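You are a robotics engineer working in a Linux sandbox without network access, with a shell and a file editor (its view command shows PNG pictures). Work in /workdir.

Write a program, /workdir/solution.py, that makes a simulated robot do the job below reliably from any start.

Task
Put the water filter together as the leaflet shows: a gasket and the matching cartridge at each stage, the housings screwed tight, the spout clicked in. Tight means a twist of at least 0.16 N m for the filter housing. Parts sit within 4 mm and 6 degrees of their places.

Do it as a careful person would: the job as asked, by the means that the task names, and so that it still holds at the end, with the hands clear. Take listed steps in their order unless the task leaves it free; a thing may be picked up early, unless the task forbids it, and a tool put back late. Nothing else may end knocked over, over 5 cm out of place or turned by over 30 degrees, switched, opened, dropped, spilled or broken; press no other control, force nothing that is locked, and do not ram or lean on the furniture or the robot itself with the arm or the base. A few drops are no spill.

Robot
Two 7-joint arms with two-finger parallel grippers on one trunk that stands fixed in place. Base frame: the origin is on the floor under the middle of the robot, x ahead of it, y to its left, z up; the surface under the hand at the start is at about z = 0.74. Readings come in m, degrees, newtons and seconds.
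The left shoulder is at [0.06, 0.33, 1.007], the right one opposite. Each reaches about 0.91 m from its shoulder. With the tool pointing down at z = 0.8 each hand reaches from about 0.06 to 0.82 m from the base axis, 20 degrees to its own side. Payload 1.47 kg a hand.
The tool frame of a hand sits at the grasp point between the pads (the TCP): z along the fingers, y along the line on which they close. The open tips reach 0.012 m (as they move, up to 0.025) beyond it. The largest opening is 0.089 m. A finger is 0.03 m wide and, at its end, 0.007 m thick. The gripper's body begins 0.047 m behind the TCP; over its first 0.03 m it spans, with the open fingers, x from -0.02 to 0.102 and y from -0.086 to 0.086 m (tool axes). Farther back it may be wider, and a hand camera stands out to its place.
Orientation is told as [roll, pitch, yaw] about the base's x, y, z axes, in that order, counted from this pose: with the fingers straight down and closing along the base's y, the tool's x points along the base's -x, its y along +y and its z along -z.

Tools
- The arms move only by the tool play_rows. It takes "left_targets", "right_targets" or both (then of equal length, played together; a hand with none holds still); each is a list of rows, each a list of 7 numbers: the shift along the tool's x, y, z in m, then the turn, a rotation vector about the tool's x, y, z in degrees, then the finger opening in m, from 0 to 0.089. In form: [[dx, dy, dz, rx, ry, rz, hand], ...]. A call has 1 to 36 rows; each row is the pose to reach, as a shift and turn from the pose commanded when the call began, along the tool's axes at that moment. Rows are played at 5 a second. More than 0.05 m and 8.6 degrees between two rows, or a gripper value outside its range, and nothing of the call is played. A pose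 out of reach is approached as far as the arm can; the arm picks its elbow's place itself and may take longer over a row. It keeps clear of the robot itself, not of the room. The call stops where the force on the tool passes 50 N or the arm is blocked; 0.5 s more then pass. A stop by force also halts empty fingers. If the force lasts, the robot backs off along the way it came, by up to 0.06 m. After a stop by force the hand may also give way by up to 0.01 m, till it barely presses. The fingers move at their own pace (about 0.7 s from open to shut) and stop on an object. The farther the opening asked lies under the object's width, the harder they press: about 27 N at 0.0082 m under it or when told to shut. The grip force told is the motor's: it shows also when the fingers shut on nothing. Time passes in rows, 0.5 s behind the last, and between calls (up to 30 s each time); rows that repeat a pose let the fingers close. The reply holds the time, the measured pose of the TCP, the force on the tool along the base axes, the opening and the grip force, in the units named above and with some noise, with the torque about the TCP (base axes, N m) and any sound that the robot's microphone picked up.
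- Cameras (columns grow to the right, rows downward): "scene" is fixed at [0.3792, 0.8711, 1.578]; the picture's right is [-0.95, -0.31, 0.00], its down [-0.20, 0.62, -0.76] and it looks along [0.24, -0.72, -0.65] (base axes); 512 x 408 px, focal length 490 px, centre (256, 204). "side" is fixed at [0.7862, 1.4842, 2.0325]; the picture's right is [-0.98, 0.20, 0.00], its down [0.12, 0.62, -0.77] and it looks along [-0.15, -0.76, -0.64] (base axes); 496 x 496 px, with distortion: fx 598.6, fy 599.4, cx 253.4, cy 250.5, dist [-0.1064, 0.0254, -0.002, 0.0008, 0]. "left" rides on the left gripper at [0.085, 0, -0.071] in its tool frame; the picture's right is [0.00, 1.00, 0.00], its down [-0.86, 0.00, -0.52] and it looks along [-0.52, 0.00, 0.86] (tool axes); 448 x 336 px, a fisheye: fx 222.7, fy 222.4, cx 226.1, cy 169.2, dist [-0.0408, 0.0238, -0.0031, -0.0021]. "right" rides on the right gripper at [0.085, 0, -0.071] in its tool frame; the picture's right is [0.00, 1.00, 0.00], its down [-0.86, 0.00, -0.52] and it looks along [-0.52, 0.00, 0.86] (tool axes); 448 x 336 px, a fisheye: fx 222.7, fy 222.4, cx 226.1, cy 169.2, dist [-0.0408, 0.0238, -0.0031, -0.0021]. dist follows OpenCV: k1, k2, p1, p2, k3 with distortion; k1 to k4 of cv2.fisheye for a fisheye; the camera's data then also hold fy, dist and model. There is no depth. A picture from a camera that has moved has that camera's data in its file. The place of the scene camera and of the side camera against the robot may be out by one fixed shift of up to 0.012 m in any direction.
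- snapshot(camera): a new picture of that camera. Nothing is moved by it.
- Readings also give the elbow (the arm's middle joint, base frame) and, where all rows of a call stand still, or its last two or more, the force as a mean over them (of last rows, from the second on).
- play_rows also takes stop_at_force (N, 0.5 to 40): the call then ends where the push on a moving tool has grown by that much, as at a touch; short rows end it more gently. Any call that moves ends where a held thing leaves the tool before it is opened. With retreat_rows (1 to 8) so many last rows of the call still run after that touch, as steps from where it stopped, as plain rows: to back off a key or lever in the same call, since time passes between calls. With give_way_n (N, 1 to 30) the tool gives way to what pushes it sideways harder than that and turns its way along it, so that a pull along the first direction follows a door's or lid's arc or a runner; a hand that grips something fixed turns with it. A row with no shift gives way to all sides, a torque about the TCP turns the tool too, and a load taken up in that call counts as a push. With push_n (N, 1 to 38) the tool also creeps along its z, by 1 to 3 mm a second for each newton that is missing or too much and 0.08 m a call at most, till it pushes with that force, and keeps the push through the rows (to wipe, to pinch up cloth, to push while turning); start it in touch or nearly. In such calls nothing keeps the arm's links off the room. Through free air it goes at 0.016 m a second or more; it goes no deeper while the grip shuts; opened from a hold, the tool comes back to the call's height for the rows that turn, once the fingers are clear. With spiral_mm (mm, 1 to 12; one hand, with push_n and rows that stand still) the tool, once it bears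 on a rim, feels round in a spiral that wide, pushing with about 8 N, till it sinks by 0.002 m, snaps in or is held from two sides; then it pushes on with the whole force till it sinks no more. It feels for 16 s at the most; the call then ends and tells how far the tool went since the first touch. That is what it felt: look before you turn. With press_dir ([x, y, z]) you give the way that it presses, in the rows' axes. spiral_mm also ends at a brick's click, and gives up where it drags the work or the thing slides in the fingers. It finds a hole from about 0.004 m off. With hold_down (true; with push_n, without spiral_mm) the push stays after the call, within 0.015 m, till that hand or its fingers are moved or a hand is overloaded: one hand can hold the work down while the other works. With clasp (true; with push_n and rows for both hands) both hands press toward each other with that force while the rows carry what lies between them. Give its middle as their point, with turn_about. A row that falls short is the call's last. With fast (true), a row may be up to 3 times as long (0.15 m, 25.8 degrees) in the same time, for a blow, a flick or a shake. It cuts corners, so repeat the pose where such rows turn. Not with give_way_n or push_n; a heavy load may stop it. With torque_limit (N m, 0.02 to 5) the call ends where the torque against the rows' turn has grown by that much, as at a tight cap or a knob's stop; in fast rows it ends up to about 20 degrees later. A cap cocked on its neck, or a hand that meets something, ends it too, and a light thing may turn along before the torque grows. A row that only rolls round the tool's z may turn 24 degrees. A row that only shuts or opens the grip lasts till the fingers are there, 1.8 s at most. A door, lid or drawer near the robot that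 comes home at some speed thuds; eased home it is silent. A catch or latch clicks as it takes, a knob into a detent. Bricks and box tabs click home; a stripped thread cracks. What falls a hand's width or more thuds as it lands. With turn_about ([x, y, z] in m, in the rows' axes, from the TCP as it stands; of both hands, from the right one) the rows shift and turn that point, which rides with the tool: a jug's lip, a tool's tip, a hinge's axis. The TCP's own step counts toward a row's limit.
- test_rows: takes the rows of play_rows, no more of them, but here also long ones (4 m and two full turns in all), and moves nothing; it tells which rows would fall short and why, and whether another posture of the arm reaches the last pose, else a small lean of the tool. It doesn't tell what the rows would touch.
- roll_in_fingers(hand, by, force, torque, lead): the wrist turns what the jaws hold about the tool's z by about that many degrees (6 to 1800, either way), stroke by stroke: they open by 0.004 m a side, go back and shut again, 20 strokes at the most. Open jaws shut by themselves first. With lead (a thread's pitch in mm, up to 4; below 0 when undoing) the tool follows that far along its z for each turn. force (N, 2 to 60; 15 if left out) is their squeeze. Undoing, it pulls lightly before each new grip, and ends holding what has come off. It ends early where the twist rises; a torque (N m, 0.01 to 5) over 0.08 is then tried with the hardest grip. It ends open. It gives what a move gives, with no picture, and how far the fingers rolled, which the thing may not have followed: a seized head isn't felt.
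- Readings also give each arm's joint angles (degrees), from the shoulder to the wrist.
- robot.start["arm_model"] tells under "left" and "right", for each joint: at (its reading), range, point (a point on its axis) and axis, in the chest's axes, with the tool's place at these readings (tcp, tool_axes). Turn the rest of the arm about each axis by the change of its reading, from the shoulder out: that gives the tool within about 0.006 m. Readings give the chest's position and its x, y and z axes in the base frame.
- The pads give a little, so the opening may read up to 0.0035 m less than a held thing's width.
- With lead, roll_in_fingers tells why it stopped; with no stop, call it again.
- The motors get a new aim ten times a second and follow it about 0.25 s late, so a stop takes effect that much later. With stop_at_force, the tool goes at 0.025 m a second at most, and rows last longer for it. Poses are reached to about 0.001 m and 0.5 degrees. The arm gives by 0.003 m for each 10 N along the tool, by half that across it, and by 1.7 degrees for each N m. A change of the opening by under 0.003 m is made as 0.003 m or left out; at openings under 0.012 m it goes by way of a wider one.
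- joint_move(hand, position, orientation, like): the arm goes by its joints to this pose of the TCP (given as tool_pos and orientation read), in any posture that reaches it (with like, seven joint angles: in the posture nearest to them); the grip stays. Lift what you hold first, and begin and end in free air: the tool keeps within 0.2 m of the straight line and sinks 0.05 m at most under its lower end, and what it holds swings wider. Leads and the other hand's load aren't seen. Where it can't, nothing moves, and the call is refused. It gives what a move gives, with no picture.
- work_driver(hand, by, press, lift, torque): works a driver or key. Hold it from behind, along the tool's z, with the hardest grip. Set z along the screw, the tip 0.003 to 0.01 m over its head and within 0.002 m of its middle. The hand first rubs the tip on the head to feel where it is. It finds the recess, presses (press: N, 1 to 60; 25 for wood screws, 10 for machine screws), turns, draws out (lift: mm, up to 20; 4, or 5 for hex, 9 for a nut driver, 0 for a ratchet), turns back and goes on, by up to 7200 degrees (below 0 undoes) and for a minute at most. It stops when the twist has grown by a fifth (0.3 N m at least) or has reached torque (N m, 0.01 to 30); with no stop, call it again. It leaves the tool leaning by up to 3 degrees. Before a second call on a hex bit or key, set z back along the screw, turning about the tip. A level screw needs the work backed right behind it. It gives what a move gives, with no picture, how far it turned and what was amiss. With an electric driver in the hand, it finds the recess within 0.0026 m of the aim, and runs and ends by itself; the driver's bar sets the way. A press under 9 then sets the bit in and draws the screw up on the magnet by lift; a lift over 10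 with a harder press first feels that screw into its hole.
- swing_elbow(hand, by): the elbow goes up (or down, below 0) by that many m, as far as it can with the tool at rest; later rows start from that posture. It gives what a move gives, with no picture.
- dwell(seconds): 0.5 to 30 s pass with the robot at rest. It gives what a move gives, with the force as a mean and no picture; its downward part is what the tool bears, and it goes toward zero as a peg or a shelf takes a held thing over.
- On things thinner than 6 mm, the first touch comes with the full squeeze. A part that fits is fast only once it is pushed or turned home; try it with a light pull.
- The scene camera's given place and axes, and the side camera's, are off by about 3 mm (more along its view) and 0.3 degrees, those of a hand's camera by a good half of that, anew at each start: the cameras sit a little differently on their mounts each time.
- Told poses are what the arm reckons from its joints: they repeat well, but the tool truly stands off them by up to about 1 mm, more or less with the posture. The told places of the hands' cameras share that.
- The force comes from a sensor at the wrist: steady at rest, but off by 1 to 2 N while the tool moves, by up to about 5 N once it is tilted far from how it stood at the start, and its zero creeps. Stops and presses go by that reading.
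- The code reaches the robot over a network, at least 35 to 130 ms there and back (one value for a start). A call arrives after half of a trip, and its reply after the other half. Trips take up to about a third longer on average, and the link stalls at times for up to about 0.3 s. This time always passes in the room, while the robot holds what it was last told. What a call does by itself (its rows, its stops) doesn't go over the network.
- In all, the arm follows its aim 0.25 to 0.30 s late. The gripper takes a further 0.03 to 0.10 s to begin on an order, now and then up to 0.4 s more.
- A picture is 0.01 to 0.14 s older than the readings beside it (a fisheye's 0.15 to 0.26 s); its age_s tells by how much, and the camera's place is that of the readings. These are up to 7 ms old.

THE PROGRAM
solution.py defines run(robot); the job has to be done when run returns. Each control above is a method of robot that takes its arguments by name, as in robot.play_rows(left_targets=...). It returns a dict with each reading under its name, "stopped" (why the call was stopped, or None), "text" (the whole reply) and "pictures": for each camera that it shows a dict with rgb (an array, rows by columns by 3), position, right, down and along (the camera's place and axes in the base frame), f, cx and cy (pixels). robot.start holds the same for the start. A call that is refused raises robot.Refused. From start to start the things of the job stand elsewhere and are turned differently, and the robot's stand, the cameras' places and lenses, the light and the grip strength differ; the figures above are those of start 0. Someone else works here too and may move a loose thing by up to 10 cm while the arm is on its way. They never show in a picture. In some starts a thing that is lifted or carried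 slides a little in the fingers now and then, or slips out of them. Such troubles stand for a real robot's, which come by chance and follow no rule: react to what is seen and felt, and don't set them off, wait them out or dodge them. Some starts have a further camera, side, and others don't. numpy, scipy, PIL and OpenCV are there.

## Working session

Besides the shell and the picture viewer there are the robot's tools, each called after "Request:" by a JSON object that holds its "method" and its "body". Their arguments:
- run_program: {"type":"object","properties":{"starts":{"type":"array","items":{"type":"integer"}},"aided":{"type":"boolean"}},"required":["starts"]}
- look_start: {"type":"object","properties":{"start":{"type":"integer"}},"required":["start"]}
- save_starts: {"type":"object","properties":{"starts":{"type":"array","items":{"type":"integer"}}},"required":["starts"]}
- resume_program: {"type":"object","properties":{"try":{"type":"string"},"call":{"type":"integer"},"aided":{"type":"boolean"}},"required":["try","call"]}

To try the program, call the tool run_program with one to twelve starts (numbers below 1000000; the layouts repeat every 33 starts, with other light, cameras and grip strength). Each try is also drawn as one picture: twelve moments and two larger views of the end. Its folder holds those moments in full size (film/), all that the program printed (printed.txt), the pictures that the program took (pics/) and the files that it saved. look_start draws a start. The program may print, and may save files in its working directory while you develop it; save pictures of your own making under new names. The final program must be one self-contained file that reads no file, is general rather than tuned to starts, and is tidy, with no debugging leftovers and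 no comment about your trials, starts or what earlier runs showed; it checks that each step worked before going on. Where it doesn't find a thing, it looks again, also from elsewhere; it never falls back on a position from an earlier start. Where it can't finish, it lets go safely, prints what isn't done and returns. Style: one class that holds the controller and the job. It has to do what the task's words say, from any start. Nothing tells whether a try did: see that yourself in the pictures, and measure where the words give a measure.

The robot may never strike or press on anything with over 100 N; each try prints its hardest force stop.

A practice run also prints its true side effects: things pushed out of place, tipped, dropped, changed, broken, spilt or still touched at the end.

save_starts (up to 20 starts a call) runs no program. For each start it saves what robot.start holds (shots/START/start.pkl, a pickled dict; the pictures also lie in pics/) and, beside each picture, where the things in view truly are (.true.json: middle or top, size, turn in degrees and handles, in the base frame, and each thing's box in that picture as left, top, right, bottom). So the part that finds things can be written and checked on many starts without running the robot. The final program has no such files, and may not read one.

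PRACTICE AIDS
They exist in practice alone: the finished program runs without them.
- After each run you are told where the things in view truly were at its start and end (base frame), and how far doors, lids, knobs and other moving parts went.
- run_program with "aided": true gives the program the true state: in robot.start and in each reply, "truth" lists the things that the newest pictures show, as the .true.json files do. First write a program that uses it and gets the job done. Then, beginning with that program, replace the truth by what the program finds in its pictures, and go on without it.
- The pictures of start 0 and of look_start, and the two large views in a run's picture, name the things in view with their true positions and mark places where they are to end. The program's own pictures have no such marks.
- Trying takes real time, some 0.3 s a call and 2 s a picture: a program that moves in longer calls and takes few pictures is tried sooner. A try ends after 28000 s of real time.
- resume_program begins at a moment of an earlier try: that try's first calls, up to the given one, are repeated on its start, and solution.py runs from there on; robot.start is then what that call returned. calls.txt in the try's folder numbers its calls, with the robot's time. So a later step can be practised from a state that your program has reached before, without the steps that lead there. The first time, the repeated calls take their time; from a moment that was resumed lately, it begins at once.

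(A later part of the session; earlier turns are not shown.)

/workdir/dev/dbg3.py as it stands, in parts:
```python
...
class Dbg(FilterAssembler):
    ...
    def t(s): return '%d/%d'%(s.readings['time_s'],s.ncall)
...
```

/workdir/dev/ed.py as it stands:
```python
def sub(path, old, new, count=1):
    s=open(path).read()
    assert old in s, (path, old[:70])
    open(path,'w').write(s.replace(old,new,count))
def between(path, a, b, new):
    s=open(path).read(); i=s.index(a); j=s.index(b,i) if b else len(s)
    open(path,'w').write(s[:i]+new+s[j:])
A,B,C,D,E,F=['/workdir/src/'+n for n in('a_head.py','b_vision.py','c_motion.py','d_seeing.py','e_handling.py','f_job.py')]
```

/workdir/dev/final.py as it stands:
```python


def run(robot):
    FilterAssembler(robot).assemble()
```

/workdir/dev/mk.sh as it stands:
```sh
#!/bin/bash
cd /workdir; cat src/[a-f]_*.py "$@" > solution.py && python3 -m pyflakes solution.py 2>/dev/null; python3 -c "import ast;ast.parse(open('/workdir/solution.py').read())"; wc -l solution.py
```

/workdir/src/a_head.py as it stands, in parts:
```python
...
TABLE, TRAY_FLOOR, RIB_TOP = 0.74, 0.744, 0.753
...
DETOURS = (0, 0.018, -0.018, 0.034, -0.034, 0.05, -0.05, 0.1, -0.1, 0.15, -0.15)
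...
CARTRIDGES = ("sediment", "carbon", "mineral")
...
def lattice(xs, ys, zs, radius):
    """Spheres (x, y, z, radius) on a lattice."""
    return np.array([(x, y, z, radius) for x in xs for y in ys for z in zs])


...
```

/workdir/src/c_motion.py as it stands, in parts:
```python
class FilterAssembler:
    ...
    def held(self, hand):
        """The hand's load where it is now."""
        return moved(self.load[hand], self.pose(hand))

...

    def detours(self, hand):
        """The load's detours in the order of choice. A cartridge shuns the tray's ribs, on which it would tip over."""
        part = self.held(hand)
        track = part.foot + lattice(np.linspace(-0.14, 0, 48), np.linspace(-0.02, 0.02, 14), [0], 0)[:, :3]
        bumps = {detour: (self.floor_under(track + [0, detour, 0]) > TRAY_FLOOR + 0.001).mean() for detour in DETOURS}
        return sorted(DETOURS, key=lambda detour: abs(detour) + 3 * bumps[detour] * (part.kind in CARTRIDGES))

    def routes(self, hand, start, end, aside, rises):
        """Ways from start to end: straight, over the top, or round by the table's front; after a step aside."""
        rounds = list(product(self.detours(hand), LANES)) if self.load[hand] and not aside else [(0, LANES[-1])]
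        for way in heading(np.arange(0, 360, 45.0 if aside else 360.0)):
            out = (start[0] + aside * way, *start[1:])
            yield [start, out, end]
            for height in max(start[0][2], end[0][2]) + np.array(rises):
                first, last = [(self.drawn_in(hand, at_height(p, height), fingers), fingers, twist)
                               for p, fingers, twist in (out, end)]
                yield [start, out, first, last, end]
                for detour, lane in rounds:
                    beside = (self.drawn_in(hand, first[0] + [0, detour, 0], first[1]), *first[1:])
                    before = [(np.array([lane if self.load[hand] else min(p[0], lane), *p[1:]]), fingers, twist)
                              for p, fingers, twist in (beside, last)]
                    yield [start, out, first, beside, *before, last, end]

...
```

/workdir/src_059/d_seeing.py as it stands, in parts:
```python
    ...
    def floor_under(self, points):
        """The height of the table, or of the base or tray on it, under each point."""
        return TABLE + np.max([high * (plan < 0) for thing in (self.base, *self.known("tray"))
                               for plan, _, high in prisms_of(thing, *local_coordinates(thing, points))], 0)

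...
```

View /workdir/view/v1.png

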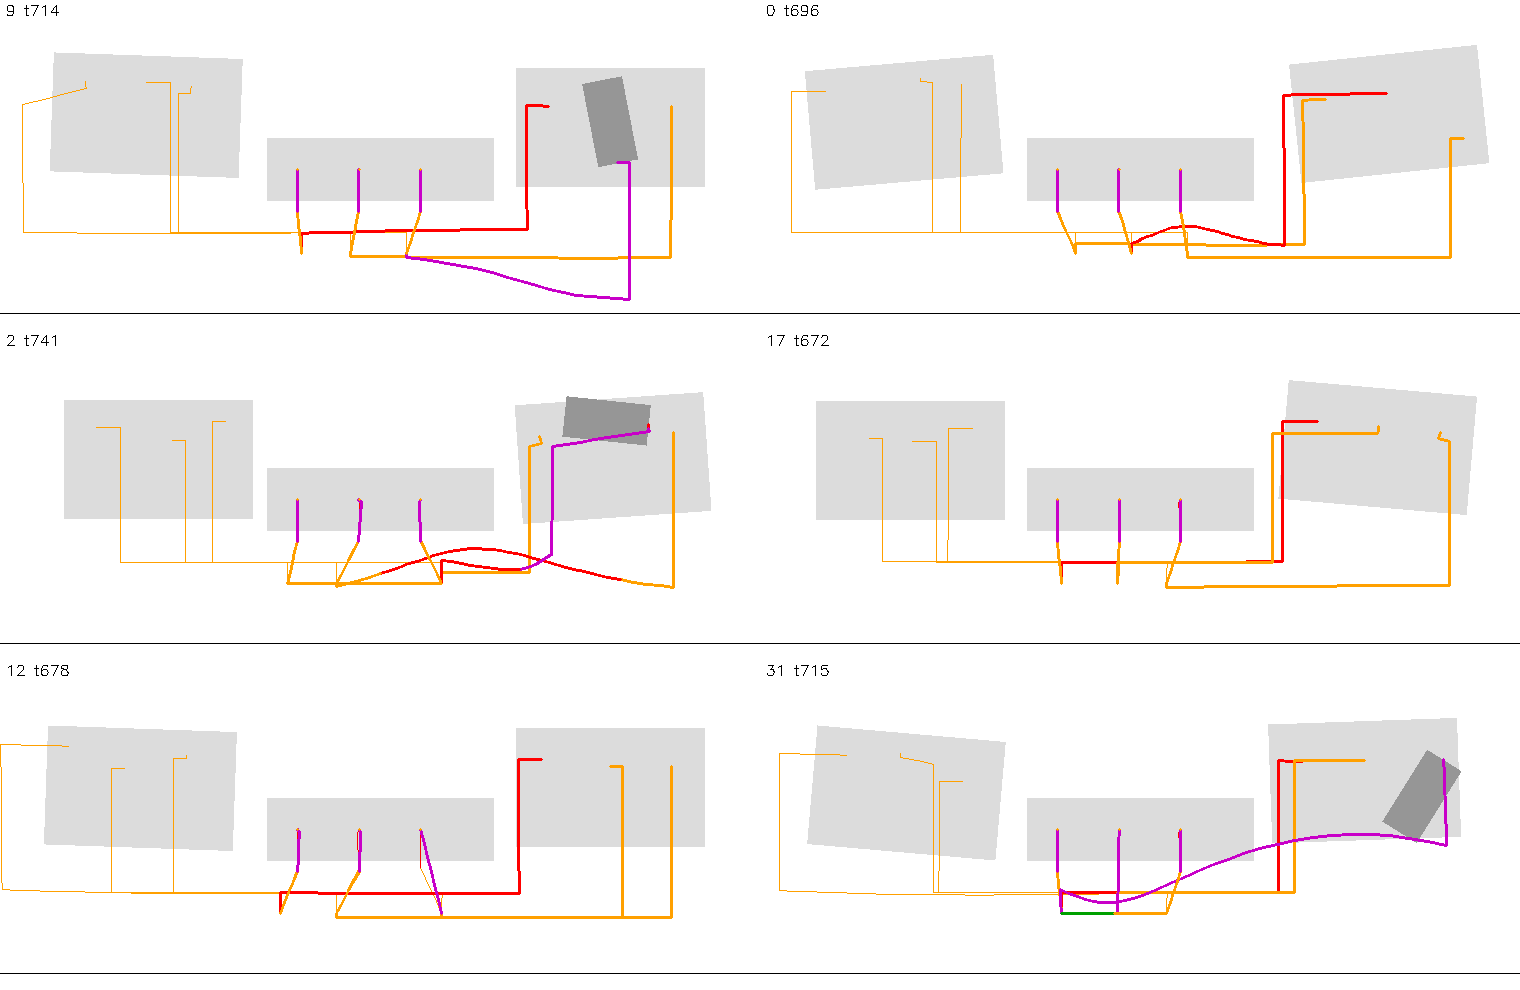

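```bash
cd /workdir/dev; python3 - <<'EOF'
from ed import *
between(C,'    def detours(self, hand):','    def routes(','''    def detours(self, hand):
        """The load's detours in the order of choice. A cartridge keeps over the tray's floor and shuns its ribs."""
        part = self.held(hand)
        track = part.foot + lattice(np.linspace(-0.12, 0, 41), np.linspace(-0.02, 0.02, 14), [0], 0)[:, :3]
        bumps = {detour: np.mean(abs(self.floor_under(track + [0, detour, 0]) - TRAY_FLOOR) > 0.001) for detour in DETOURS}
        return sorted(DETOURS, key=lambda detour: abs(detour) + 2 * bumps[detour] * (part.kind in CARTRIDGES))

''')
sub(C,'''        bumps = {detour: np.mean(abs(self.floor_under(track + [0, detour, 0]) - TRAY_FLOOR) > 0.001) for detour in DETOURS}
''','''        bumps = {y: np.mean(abs(self.floor_under(track + [0, y, 0]) - TRAY_FLOOR) > 0.001) for y in DETOURS}
''')
sub(C,'''key=lambda detour: abs(detour) + 2 * bumps[detour] * (part.kind in CARTRIDGES))''','''key=lambda y: abs(y) + 2 * bumps[y] * (part.kind in CARTRIDGES))''')
EOF
cd ..; (python3 dev/q37.py "[9,0,2,17,12,18,20,21,5]" > /tmp/a.txt & python3 dev/q36.py "[9,0,2,17,12,31]" view/v1.png | tail -10; wait); cut -c1-100 /tmp/a.txt
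```

```text
cart rows/start 251.16666666666666 path 2.0091805691549607
  x 0 0.53 rows [18, 12, 0, 0] path [np.float64(0.0), np.float64(0.04), np.float64(0.0), np.float64(0.0)]
  x 0.53 0.56 rows [0, 60, 0, 0] path [np.float64(0.0), np.float64(1.1), np.float64(0.0), np.float64(0.0)]
  x 0.56 0.6 rows [0, 15, 12, 0] path [np.float64(0.0), np.float64(0.23), np.float64(0.0), np.float64(0.0)]
  x 0.6 1 rows [9, 43, 81, 0] path [np.float64(0.0), np.float64(0.47), np.float64(0.16), np.float64(0.0)]
hous rows/start 341.8333333333333 path 2.1956974842038135
  x 0 0.53 rows [28, 35, 3, 6] path [np.float64(0.01), np.float64(0.43), np.float64(0.01), np.float64(0.07)]
  x 0.53 0.56 rows [0, 16, 21, 3] path [np.float64(0.0), np.float64(0.28), np.float64(0.33), np.float64(0.05)]
  x 0.56 0.6 rows [0, 11, 11, 15] path [np.float64(0.0), np.float64(0.16), np.float64(0.07), np.float64(0.05)]
  x 0.6 1 rows [7, 35, 64, 81] path [np.float64(0.0), np.float64(0.27), np.float64(0.16), np.float64(0.31)]
9 t712 cpu17 mL:5 (0° 38mm h48) cL:0 (0° 39mm h48) sL:5 (0° 37mm h48) hR:25 (2° 164mm h98) hL:0 hR:1
0 t695 cpu14 mL:5 (0° 102mm h48) cL:5 (0° 106mm h48) sL:5 (0° 37mm h48) hR:18 (2° 163mm h48) hL:0 hR
2 t741 cpu22 mL:5 (0° 40mm h48) cL:0 (0° 108mm h48) sL:0 (0° 38mm h48) hR:0 RELAY(0) (0° 153mm h45) 
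17 t672 cpu12 mL:18 (1° 39mm h48) cL:10 (0° 37mm h48) sL:0 (0° 37mm h48) hR:10 (0° 175mm h68) hL:0 h
12 t675 cpu14 mL:18 (1° 107mm h48) cL:0 (0° 37mm h48) sL:0 (0° 39mm h48) hR:10 (1° 182mm h68) hL:0 h
18 t709 cpu14 mL:18 (3° 106mm h48) cL:0 (0° 39mm h48) sL:0 (0° 40mm h48) hR:10 (0° 148mm h68) hL:0 h
20 t691 cpu10 mL:5 (0° 38mm h48) cL:0 (0° 106mm h48) sL:0 (0° 41mm h48) hR:18 (2° 175mm h48) hL:0 hR
21 t713 cpu15 mL:5 (1° 107mm h48) cL:0 (0° 102mm h48) sL:0 (0° 39mm h48) hR:18 (3° 129mm h68) hL:0 h
5 t706 cpu16 mL:5 (0° 41mm h48) cL:0 (0° 103mm h48) sL:0 (0° 37mm h48) hR:18 (3° 227mm h68) hL:0 hR:
```

View /workdir/view/v1.png

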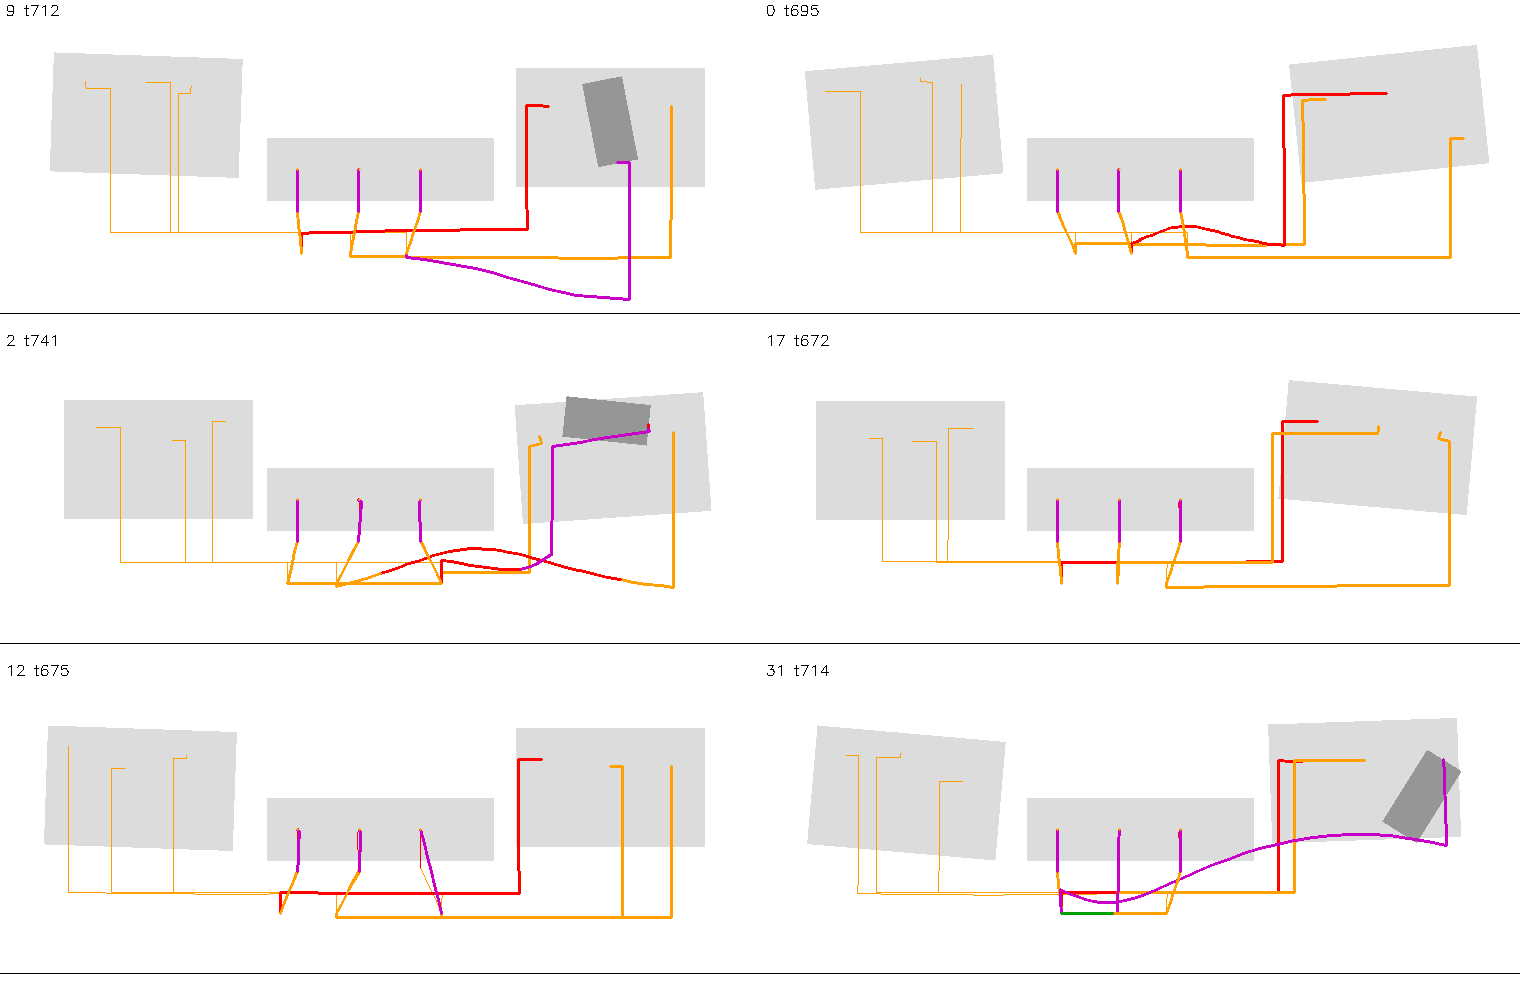

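```bash
cd /workdir; dev/mk.sh dev/final.py; python3 dev/lint.py; cp -r src src_060; cp solution.py final_060.py; dev/mk.sh dev/dbg3.py
```

```text
1666 solution.py
unused run
no such set() unused set()
long lines 0
1739 solution.py
```

Request:
{"method": "run_program", "body": {"starts": [359,360,361,362,363,364,365,366,367,368,369,370]}}

```text
start 359: the program ran to its end; ended at 945 s after 502 calls; force stops 0; side effects: none; picture: runs/060_start359/film.png
truly, at the start (base frame, m): rubber gasket middle [0.678, 0.402, 0.755], turned -94.0 degrees; sediment cartridge middle [0.755, 0.309, 0.791], turned -94.0 degrees; rubber gasket middle [0.671, 0.315, 0.755], turned -94.0 degrees; carbon cartridge middle [0.768, 0.242, 0.791], turned 26.0 degrees; rubber gasket middle [0.665, 0.227, 0.755], turned -94.0 degrees; mineral cartridge middle [0.751, 0.363, 0.791], turned -161.0 degrees; filter housing middle [0.736, -0.275, 0.804], turned -87.0 degrees; filter housing middle [0.74, -0.363, 0.804], turned -87.0 degrees; filter housing middle [0.725, -0.441, 0.773], turned 15.0 degrees; gooseneck spout middle [0.628, -0.325, 0.837], turned -87.0 degrees; filter base middle [0.645, -0.012, 0.772], turned -90.0 degrees
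truly, at the end (base frame, m): rubber gasket middle [0.647, 0.107, 0.775], turned -121.0 degrees; sediment cartridge middle [0.648, 0.107, 0.835], turned -102.0 degrees; rubber gasket middle [0.647, 0.019, 0.775], turned -91.0 degrees; carbon cartridge middle [0.646, 0.019, 0.835], turned -1.0 degrees; rubber gasket middle [0.645, -0.069, 0.775], turned -106.0 degrees; mineral cartridge middle [0.645, -0.07, 0.835], turned 83.0 degrees; filter housing middle [0.647, 0.107, 0.838], turned -88.0 degrees; filter housing middle [0.646, 0.019, 0.838], turned -41.0 degrees; filter housing middle [0.644, -0.069, 0.838], turned 131.0 degrees; gooseneck spout middle [0.614, -0.145, 0.867], turned -90.0 degrees
Trouble: the sediment slipped out of the fingers.
The water filter is put together.

start 360: the program ran to its end; ended at 1000 s after 516 calls; force stops 0; side effects: none; picture: runs/060_start360/film.png
truly, at the start (base frame, m): rubber gasket middle [0.667, 0.439, 0.755], turned -92.0 degrees; sediment cartridge middle [0.749, 0.349, 0.791], turned -92.0 degrees; rubber gasket middle [0.665, 0.351, 0.755], turned -92.0 degrees; carbon cartridge middle [0.746, 0.261, 0.791], turned -92.0 degrees; rubber gasket middle [0.662, 0.263, 0.755], turned -92.0 degrees; mineral cartridge middle [0.772, 0.457, 0.791], turned 129.0 degrees; filter housing middle [0.717, -0.29, 0.773], turned -60.0 degrees; filter housing middle [0.744, -0.378, 0.804], turned -80.0 degrees; filter housing middle [0.712, -0.47, 0.773], turned -13.0 degrees; gooseneck spout middle [0.628, -0.354, 0.837], turned -80.0 degrees
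truly, at the end (base frame, m): rubber gasket middle [0.647, 0.108, 0.775], turned -137.0 degrees; sediment cartridge middle [0.647, 0.107, 0.835], turned -122.0 degrees; rubber gasket middle [0.644, 0.019, 0.775], turned -92.0 degrees; carbon cartridge middle [0.644, 0.019, 0.835], turned -122.0 degrees; rubber gasket middle [0.64, -0.068, 0.775], turned -107.0 degrees; mineral cartridge middle [0.641, -0.069, 0.835], turned 84.0 degrees; filter housing middle [0.644, 0.02, 0.838], turned -121.0 degrees; filter housing middle [0.647, 0.107, 0.838], turned -39.0 degrees; filter housing middle [0.641, -0.068, 0.838], turned -144.0 degrees; gooseneck spout middle [0.61, -0.144, 0.867], turned -91.0 degrees
truly, parts that move: tall freezer door turns from 0 (shut) to 112 (open) degrees: 0 at the start, 0 to 0 on the way, 0 at the end
The water filter is put together.

start 361: the program ran to its end; ended at 916 s after 476 calls; force stops 0; side effects: none; picture: runs/060_start361/film.png
truly, at the start (base frame, m): rubber gasket middle [0.667, 0.313, 0.755], turned -95.0 degrees; sediment cartridge middle [0.753, 0.23, 0.791], turned 170.0 degrees; rubber gasket middle [0.66, 0.226, 0.755], turned -95.0 degrees; carbon cartridge middle [0.714, 0.141, 0.791], turned 99.0 degrees; rubber gasket middle [0.653, 0.138, 0.755], turned -95.0 degrees; mineral cartridge middle [0.751, 0.307, 0.791], turned -95.0 degrees; filter housing middle [0.742, -0.344, 0.804], turned -88.0 degrees; filter housing middle [0.744, -0.432, 0.804], turned -88.0 degrees; filter housing middle [0.693, -0.514, 0.773], turned -32.0 degrees; gooseneck spout middle [0.633, -0.391, 0.837], turned -88.0 degrees
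truly, at the end (base frame, m): rubber gasket middle [0.648, 0.006, 0.775], turned -92.0 degrees; sediment cartridge middle [0.648, 0.006, 0.835], turned 144.0 degrees; rubber gasket middle [0.645, -0.083, 0.775], turned -107.0 degrees; carbon cartridge middle [0.646, -0.082, 0.835], turned 73.0 degrees; rubber gasket middle [0.644, -0.17, 0.775], turned -106.0 degrees; mineral cartridge middle [0.644, -0.171, 0.835], turned -151.0 degrees; filter housing middle [0.648, 0.006, 0.838], turned -24.0 degrees; filter housing middle [0.646, -0.082, 0.838], turned -53.0 degrees; filter housing middle [0.644, -0.17, 0.838], turned 141.0 degrees; gooseneck spout middle [0.614, -0.246, 0.867], turned -90.0 degrees
The water filter is put together.

start 362: the program ran to its end; ended at 984 s after 532 calls; force stops 0; side effects: none; picture: runs/060_start362/film.png
truly, at the start (base frame, m): rubber gasket middle [0.68, 0.355, 0.755], turned -97.0 degrees; sediment cartridge middle [0.753, 0.258, 0.791], turned -97.0 degrees; rubber gasket middle [0.67, 0.267, 0.755], turned -97.0 degrees; carbon cartridge middle [0.743, 0.17, 0.791], turned -97.0 degrees; rubber gasket middle [0.66, 0.18, 0.755], turned -97.0 degrees; mineral cartridge middle [0.763, 0.345, 0.791], turned -97.0 degrees; filter housing middle [0.746, -0.312, 0.804], turned -86.0 degrees; filter housing middle [0.695, -0.417, 0.773], turned 61.0 degrees; filter housing middle [0.757, -0.488, 0.804], turned -86.0 degrees; gooseneck spout middle [0.638, -0.363, 0.837], turned -86.0 degrees
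truly, at the end (base frame, m): rubber gasket middle [0.647, 0.055, 0.775], turned -91.0 degrees; sediment cartridge middle [0.646, 0.055, 0.835], turned 119.0 degrees; rubber gasket middle [0.645, -0.033, 0.775], turned -91.0 degrees; carbon cartridge middle [0.645, -0.033, 0.835], turned -106.0 degrees; rubber gasket middle [0.643, -0.121, 0.775], turned -106.0 degrees; mineral cartridge middle [0.644, -0.12, 0.835], turned -140.0 degrees; filter housing middle [0.647, 0.056, 0.838], turned -85.0 degrees; filter housing middle [0.643, -0.12, 0.838], turned -129.0 degrees; filter housing middle [0.645, -0.032, 0.838], turned -49.0 degrees; gooseneck spout middle [0.613, -0.196, 0.867], turned -90.0 degrees
Trouble: the sediment slipped out of the fingers.
The water filter is put together.

start 363: the program ran to its end; ended at 965 s after 511 calls; force stops 0; side effects: none; picture: runs/060_start363/film.png
truly, at the start (base frame, m): rubber gasket middle [0.667, 0.41, 0.755], turned -85.0 degrees; sediment cartridge middle [0.774, 0.302, 0.791], turned 160.0 degrees; rubber gasket middle [0.675, 0.323, 0.755], turned -85.0 degrees; carbon cartridge middle [0.767, 0.243, 0.791], turned -85.0 degrees; rubber gasket middle [0.683, 0.235, 0.755], turned -85.0 degrees; mineral cartridge middle [0.756, 0.438, 0.791], turned -18.0 degrees; filter housing middle [0.746, -0.276, 0.804], turned -84.0 degrees; filter housing middle [0.754, -0.364, 0.804], turned -84.0 degrees; filter housing middle [0.689, -0.474, 0.804], turned -34.0 degrees; gooseneck spout middle [0.64, -0.331, 0.837], turned -84.0 degrees
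truly, at the end (base frame, m): rubber gasket middle [0.646, 0.106, 0.775], turned -92.0 degrees; sediment cartridge middle [0.646, 0.106, 0.835], turned -77.0 degrees; rubber gasket middle [0.643, 0.018, 0.775], turned -92.0 degrees; carbon cartridge middle [0.644, 0.018, 0.835], turned -105.0 degrees; rubber gasket middle [0.641, -0.069, 0.775], turned -106.0 degrees; mineral cartridge middle [0.642, -0.07, 0.835], turned -69.0 degrees; filter housing middle [0.646, 0.106, 0.838], turned -86.0 degrees; filter housing middle [0.644, 0.018, 0.838], turned -39.0 degrees; filter housing middle [0.641, -0.07, 0.838], turned 6.0 degrees; gooseneck spout middle [0.611, -0.145, 0.867], turned -91.0 degrees
truly, parts that move: tall freezer door turns from 0 (shut) to 112 (open) degrees: 0 at the start, 0 to 0 on the way, 0 at the end
Trouble: the sediment slipped out of the fingers.
The water filter is put together.

start 364: the program ran to its end; ended at 935 s after 475 calls; force stops 0; side effects: none; picture: runs/060_start364/film.png
truly, at the start (base frame, m): rubber gasket middle [0.66, 0.45, 0.755], turned -88.0 degrees; sediment cartridge middle [0.759, 0.333, 0.791], turned -121.0 degrees; rubber gasket middle [0.663, 0.362, 0.755], turned -88.0 degrees; carbon cartridge middle [0.731, 0.268, 0.791], turned 43.0 degrees; rubber gasket middle [0.666, 0.274, 0.755], turned -88.0 degrees; mineral cartridge middle [0.75, 0.397, 0.791], turned 179.0 degrees; filter housing middle [0.714, -0.245, 0.773], turned 3.0 degrees; filter housing middle [0.743, -0.346, 0.804], turned -83.0 degrees; filter housing middle [0.767, -0.431, 0.804], turned -106.0 degrees; gooseneck spout middle [0.628, -0.316, 0.837], turned -83.0 degrees; filter base middle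 [0.645, -0.012, 0.772], turned -90.0 degrees; parts tray middle [0.713, -0.35, 0.759], turned -83.0 degrees
truly, at the end (base frame, m): rubber gasket middle [0.646, 0.106, 0.775], turned -121.0 degrees; sediment cartridge middle [0.646, 0.106, 0.835], turned -139.0 degrees; rubber gasket middle [0.644, 0.018, 0.775], turned -91.0 degrees; carbon cartridge middle [0.644, 0.018, 0.835], turned 25.0 degrees; rubber gasket middle [0.643, -0.07, 0.775], turned -106.0 degrees; mineral cartridge middle [0.642, -0.069, 0.835], turned 163.0 degrees; filter housing middle [0.642, -0.07, 0.838], turned 125.0 degrees; filter housing middle [0.646, 0.106, 0.838], turned -99.0 degrees; filter housing middle [0.644, 0.018, 0.838], turned -46.0 degrees; gooseneck spout middle [0.612, -0.145, 0.867], turned -91.0 degrees
The water filter is put together.

start 365: the program ran to its end; ended at 1093 s after 611 calls; force stops 0; side effects: none; picture: runs/060_start365/film.png
truly, at the start (base frame, m): rubber gasket middle [0.664, 0.493, 0.755], turned -90.0 degrees; sediment cartridge middle [0.729, 0.385, 0.791], turned 170.0 degrees; rubber gasket middle [0.664, 0.405, 0.755], turned -90.0 degrees; carbon cartridge middle [0.756, 0.31, 0.791], turned 96.0 degrees; rubber gasket middle [0.665, 0.317, 0.755], turned -90.0 degrees; mineral cartridge middle [0.748, 0.494, 0.791], turned -90.0 degrees; filter housing middle [0.735, -0.14, 0.804], turned -100.0 degrees; filter housing middle [0.758, -0.234, 0.773], turned -96.0 degrees; filter housing middle [0.74, -0.331, 0.804], turned -86.0 degrees; gooseneck spout middle [0.621, -0.206, 0.837], turned -86.0 degrees; filter base middle [0.645, 0.088, 0.772], turned -90.0 degrees; parts tray middle [0.704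, -0.245, 0.759], turned -86.0 degrees; parts tray middle [0.706, 0.406, 0.746], turned -90.0 degrees
truly, at the end (base frame, m): rubber gasket middle [0.647, 0.207, 0.775], turned -136.0 degrees; sediment cartridge middle [0.647, 0.207, 0.835], turned 153.0 degrees; rubber gasket middle [0.645, 0.119, 0.775], turned -91.0 degrees; carbon cartridge middle [0.645, 0.119, 0.835], turned 76.0 degrees; rubber gasket middle [0.643, 0.031, 0.775], turned -91.0 degrees; mineral cartridge middle [0.643, 0.031, 0.835], turned -1.0 degrees; filter housing middle [0.648, 0.207, 0.838], turned -39.0 degrees; filter housing middle [0.643, 0.031, 0.838], turned -146.0 degrees; filter housing middle [0.645, 0.119, 0.838], turned 19.0 degrees; gooseneck spout middle [0.613, -0.044, 0.867], turned -91.0 degrees; parts tray middle [0.706, 0.406, 0.746], turned -90.0 degrees
Trouble: the mineral slipped out of the fingers.
The water filter is put together.

start 366: the program ran to its end; ended at 924 s after 490 calls; force stops 0; side effects: none; picture: runs/060_start366/film.png
truly, at the start (base frame, m): rubber gasket middle [0.645, 0.51, 0.755], turned -86.0 degrees; sediment cartridge middle [0.736, 0.429, 0.791], turned -86.0 degrees; rubber gasket middle [0.652, 0.423, 0.755], turned -86.0 degrees; carbon cartridge middle [0.718, 0.367, 0.791], turned -11.0 degrees; rubber gasket middle [0.658, 0.335, 0.755], turned -86.0 degrees; mineral cartridge middle [0.731, 0.538, 0.791], turned -92.0 degrees; filter housing middle [0.763, -0.199, 0.804], turned -96.0 degrees; filter housing middle [0.753, -0.286, 0.804], turned -96.0 degrees; filter housing middle [0.675, -0.325, 0.773], turned -100.0 degrees; gooseneck spout middle [0.648, -0.231, 0.837], turned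 -96.0 degrees; parts tray middle [0.694, 0.426, 0.746], turned -86.0 degrees; filter base middle [0.645, 0.088, 0.772], turned -90.0 degrees
truly, at the end (base frame, m): rubber gasket middle [0.647, 0.208, 0.775], turned -137.0 degrees; sediment cartridge middle [0.647, 0.207, 0.835], turned -113.0 degrees; rubber gasket middle [0.644, 0.12, 0.775], turned -136.0 degrees; carbon cartridge middle [0.644, 0.119, 0.835], turned -32.0 degrees; rubber gasket middle [0.642, 0.031, 0.775], turned -121.0 degrees; mineral cartridge middle [0.642, 0.031, 0.835], turned -144.0 degrees; filter housing middle [0.647, 0.207, 0.838], turned -44.0 degrees; filter housing middle [0.644, 0.119, 0.838], turned -54.0 degrees; filter housing middle [0.642, 0.031, 0.838], turned -146.0 degrees; gooseneck spout middle [0.611, -0.044, 0.867], turned -90.0 degrees; parts tray middle [0.694, 0.426, 0.746], turned -86.0 degrees
The water filter is put together.

start 367: the program ran to its end; ended at 951 s after 505 calls; force stops 0; side effects: none; picture: runs/060_start367/film.png
truly, at the start (base frame, m): rubber gasket middle [0.661, 0.524, 0.755], turned -90.0 degrees; sediment cartridge middle [0.744, 0.436, 0.791], turned -90.0 degrees; rubber gasket middle [0.66, 0.436, 0.755], turned -90.0 degrees; carbon cartridge middle [0.744, 0.348, 0.791], turned -90.0 degrees; rubber gasket middle [0.66, 0.348, 0.755], turned -90.0 degrees; mineral cartridge middle [0.731, 0.508, 0.791], turned -5.0 degrees; filter housing middle [0.753, -0.19, 0.804], turned -94.0 degrees; filter housing middle [0.747, -0.278, 0.804], turned -94.0 degrees; filter housing middle [0.711, -0.371, 0.773], turned 172.0 degrees; gooseneck spout middle [0.64, -0.225, 0.837], turned -94.0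 degrees
truly, at the end (base frame, m): rubber gasket middle [0.646, 0.207, 0.775], turned -136.0 degrees; sediment cartridge middle [0.647, 0.206, 0.835], turned -121.0 degrees; rubber gasket middle [0.646, 0.118, 0.775], turned -136.0 degrees; carbon cartridge middle [0.645, 0.118, 0.835], turned -106.0 degrees; rubber gasket middle [0.644, 0.031, 0.775], turned -91.0 degrees; mineral cartridge middle [0.644, 0.03, 0.835], turned -51.0 degrees; filter housing middle [0.647, 0.206, 0.838], turned -39.0 degrees; filter housing middle [0.645, 0.118, 0.838], turned -54.0 degrees; filter housing middle [0.644, 0.03, 0.838], turned -144.0 degrees; gooseneck spout middle [0.614, -0.046, 0.867], turned -90.0 degrees; parts tray middle [0.703, 0.436, 0.746], turned -90.0 degrees
truly, parts that move: tall freezer door turns from 0 (shut) to 112 (open) degrees: 0 at the start, 0 to 0 on the way, 0 at the end
The water filter is put together.

start 368: the program ran to its end; ended at 956 s after 507 calls; force stops 0; side effects: none; picture: runs/060_start368/film.png
truly, at the start (base frame, m): rubber gasket middle [0.663, 0.404, 0.755], turned -90.0 degrees; sediment cartridge middle [0.736, 0.312, 0.791], turned -135.0 degrees; rubber gasket middle [0.663, 0.316, 0.755], turned -90.0 degrees; carbon cartridge middle [0.725, 0.206, 0.791], turned -81.0 degrees; rubber gasket middle [0.663, 0.228, 0.755], turned -90.0 degrees; mineral cartridge middle [0.752, 0.38, 0.791], turned 39.0 degrees; filter housing middle [0.795, -0.295, 0.804], turned -37.0 degrees; filter housing middle [0.757, -0.376, 0.804], turned -107.0 degrees; filter housing middle [0.708, -0.434, 0.773], turned -15.0 degrees; gooseneck spout middle [0.655, -0.296, 0.837], turned -107.0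 degrees
truly, at the end (base frame, m): rubber gasket middle [0.646, 0.106, 0.775], turned -136.0 degrees; sediment cartridge middle [0.646, 0.106, 0.835], turned -150.0 degrees; rubber gasket middle [0.644, 0.019, 0.775], turned -151.0 degrees; carbon cartridge middle [0.644, 0.018, 0.835], turned -98.0 degrees; rubber gasket middle [0.643, -0.07, 0.775], turned -16.0 degrees; mineral cartridge middle [0.643, -0.07, 0.835], turned -10.0 degrees; filter housing middle [0.646, 0.106, 0.838], turned 3.0 degrees; filter housing middle [0.644, 0.018, 0.838], turned -68.0 degrees; filter housing middle [0.642, -0.07, 0.838], turned 128.0 degrees; gooseneck spout middle [0.612, -0.146, 0.867], turned -90.0 degrees
The water filter is put together.

start 369: the program ran to its end; ended at 853 s after 441 calls; force stops 0; side effects: none; picture: runs/060_start369/film.png
truly, at the start (base frame, m): rubber gasket middle [0.688, 0.406, 0.755], turned -92.0 degrees; sediment cartridge middle [0.769, 0.315, 0.791], turned -92.0 degrees; rubber gasket middle [0.685, 0.318, 0.755], turned -92.0 degrees; carbon cartridge middle [0.766, 0.227, 0.791], turned -92.0 degrees; rubber gasket middle [0.682, 0.23, 0.755], turned -92.0 degrees; mineral cartridge middle [0.772, 0.403, 0.791], turned -92.0 degrees; filter housing middle [0.76, -0.265, 0.804], turned -96.0 degrees; filter housing middle [0.769, -0.361, 0.804], turned -74.0 degrees; filter housing middle [0.743, -0.44, 0.804], turned -96.0 degrees; gooseneck spout middle [0.646, -0.298, 0.837], turned -95.0 degrees; filter base middle [0.645, -0.012, 0.772], turned -90.0 degrees; parts tray middle [0.722, -0.349, 0.759], turned -96.0 degrees
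truly, at the end (base frame, m): rubber gasket middle [0.646, 0.106, 0.775], turned -91.0 degrees; sediment cartridge middle [0.647, 0.106, 0.835], turned -122.0 degrees; rubber gasket middle [0.646, 0.019, 0.775], turned -92.0 degrees; carbon cartridge middle [0.645, 0.018, 0.835], turned -105.0 degrees; rubber gasket middle [0.643, -0.069, 0.775], turned -106.0 degrees; mineral cartridge middle [0.644, -0.07, 0.835], turned -136.0 degrees; filter housing middle [0.647, 0.107, 0.838], turned -69.0 degrees; filter housing middle [0.645, 0.019, 0.838], turned -46.0 degrees; filter housing middle [0.643, -0.069, 0.838], turned -53.0 degrees; gooseneck spout middle [0.614, -0.146, 0.867], turned -90.0 degrees
The water filter is put together.

start 370: the program ran to its end; ended at 846 s after 441 calls; force stops 0; side effects: none; picture: runs/060_start370/film.png
truly, at the start (base frame, m): rubber gasket middle [0.665, 0.413, 0.755], turned -94.0 degrees; sediment cartridge middle [0.743, 0.319, 0.791], turned -94.0 degrees; rubber gasket middle [0.659, 0.325, 0.755], turned -94.0 degrees; carbon cartridge middle [0.76, 0.254, 0.791], turned 135.0 degrees; rubber gasket middle [0.653, 0.238, 0.755], turned -94.0 degrees; mineral cartridge middle [0.73, 0.395, 0.791], turned -126.0 degrees; filter housing middle [0.754, -0.256, 0.804], turned -67.0 degrees; filter housing middle [0.75, -0.355, 0.804], turned -79.0 degrees; filter housing middle [0.789, -0.451, 0.804], turned 117.0 degrees; gooseneck spout middle [0.634, -0.332, 0.837], turned -79.0 degrees; filter base middle [0.645, -0.012, 0.772], turned -90.0 degrees
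truly, at the end (base frame, m): rubber gasket middle [0.647, 0.107, 0.775], turned -136.0 degrees; sediment cartridge middle [0.647, 0.106, 0.835], turned -121.0 degrees; rubber gasket middle [0.646, 0.018, 0.775], turned -91.0 degrees; carbon cartridge middle [0.645, 0.018, 0.835], turned 124.0 degrees; rubber gasket middle [0.644, -0.069, 0.775], turned -106.0 degrees; mineral cartridge middle [0.644, -0.07, 0.835], turned 57.0 degrees; filter housing middle [0.647, 0.106, 0.838], turned -42.0 degrees; filter housing middle [0.645, 0.018, 0.838], turned 6.0 degrees; filter housing middle [0.644, -0.07, 0.838], turned 159.0 degrees; gooseneck spout middle [0.614, -0.145, 0.867], turned -90.0 degrees
The water filter is put together.
```

```bash
cd /workdir; grep -l -i "freezer" -r runs/*/printed.txt runs/*/log.txt shots/*/pics/*.json start0 2>/dev/null | head; grep -h -i "leant\|touch\|STOP" runs/060_start3{60,63,67}/log.txt | cut -c1-200 | head -20; python3 - <<'EOF'
import cv2,numpy as np,glob
T=[]
for s in (360,363,367,359,366,361):
    f=sorted(glob.glob(f'/workdir/runs/060_start{s}/film/*.png'))[0]; im=cv2.imread(f); im=cv2.resize(im,(600,int(600*im.shape[0]/im.shape[1]))); cv2.putText(im,str(s),(5,25),0,0.8,(0,255,255),2); T.append(im)
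h=min(t.shape[0] for t in T); T=[t[:h] for t in T]
cv2.imwrite('/workdir/view/v1.png',np.vstack([np.hstack(T[:3]),np.hstack(T[3:])]))
EOF
```

```text
   532/307 roll_in_fingers STOP the twist at the wrist rose to the torque asked for
   728/388 roll_in_fingers STOP the twist at the wrist rose to the torque asked for
   940/472 roll_in_fingers STOP the twist at the wrist rose to the torque asked for
   348/243 play_rows STOP stopped in row 16 (left hand): the held thing left the tool; the commanded pose is now the measured one
   611/372 roll_in_fingers STOP the twist at the wrist rose to the torque asked for
   754/419 roll_in_fingers STOP the twist at the wrist rose to the torque asked for
   901/468 roll_in_fingers STOP the twist at the wrist rose to the torque asked for
   552/327 roll_in_fingers STOP the twist at the wrist rose to the torque asked for
   699/377 roll_in_fingers STOP the twist at the wrist rose to the torque asked for
   887/458 roll_in_fingers STOP the twist at the wrist rose to the torque asked for
```

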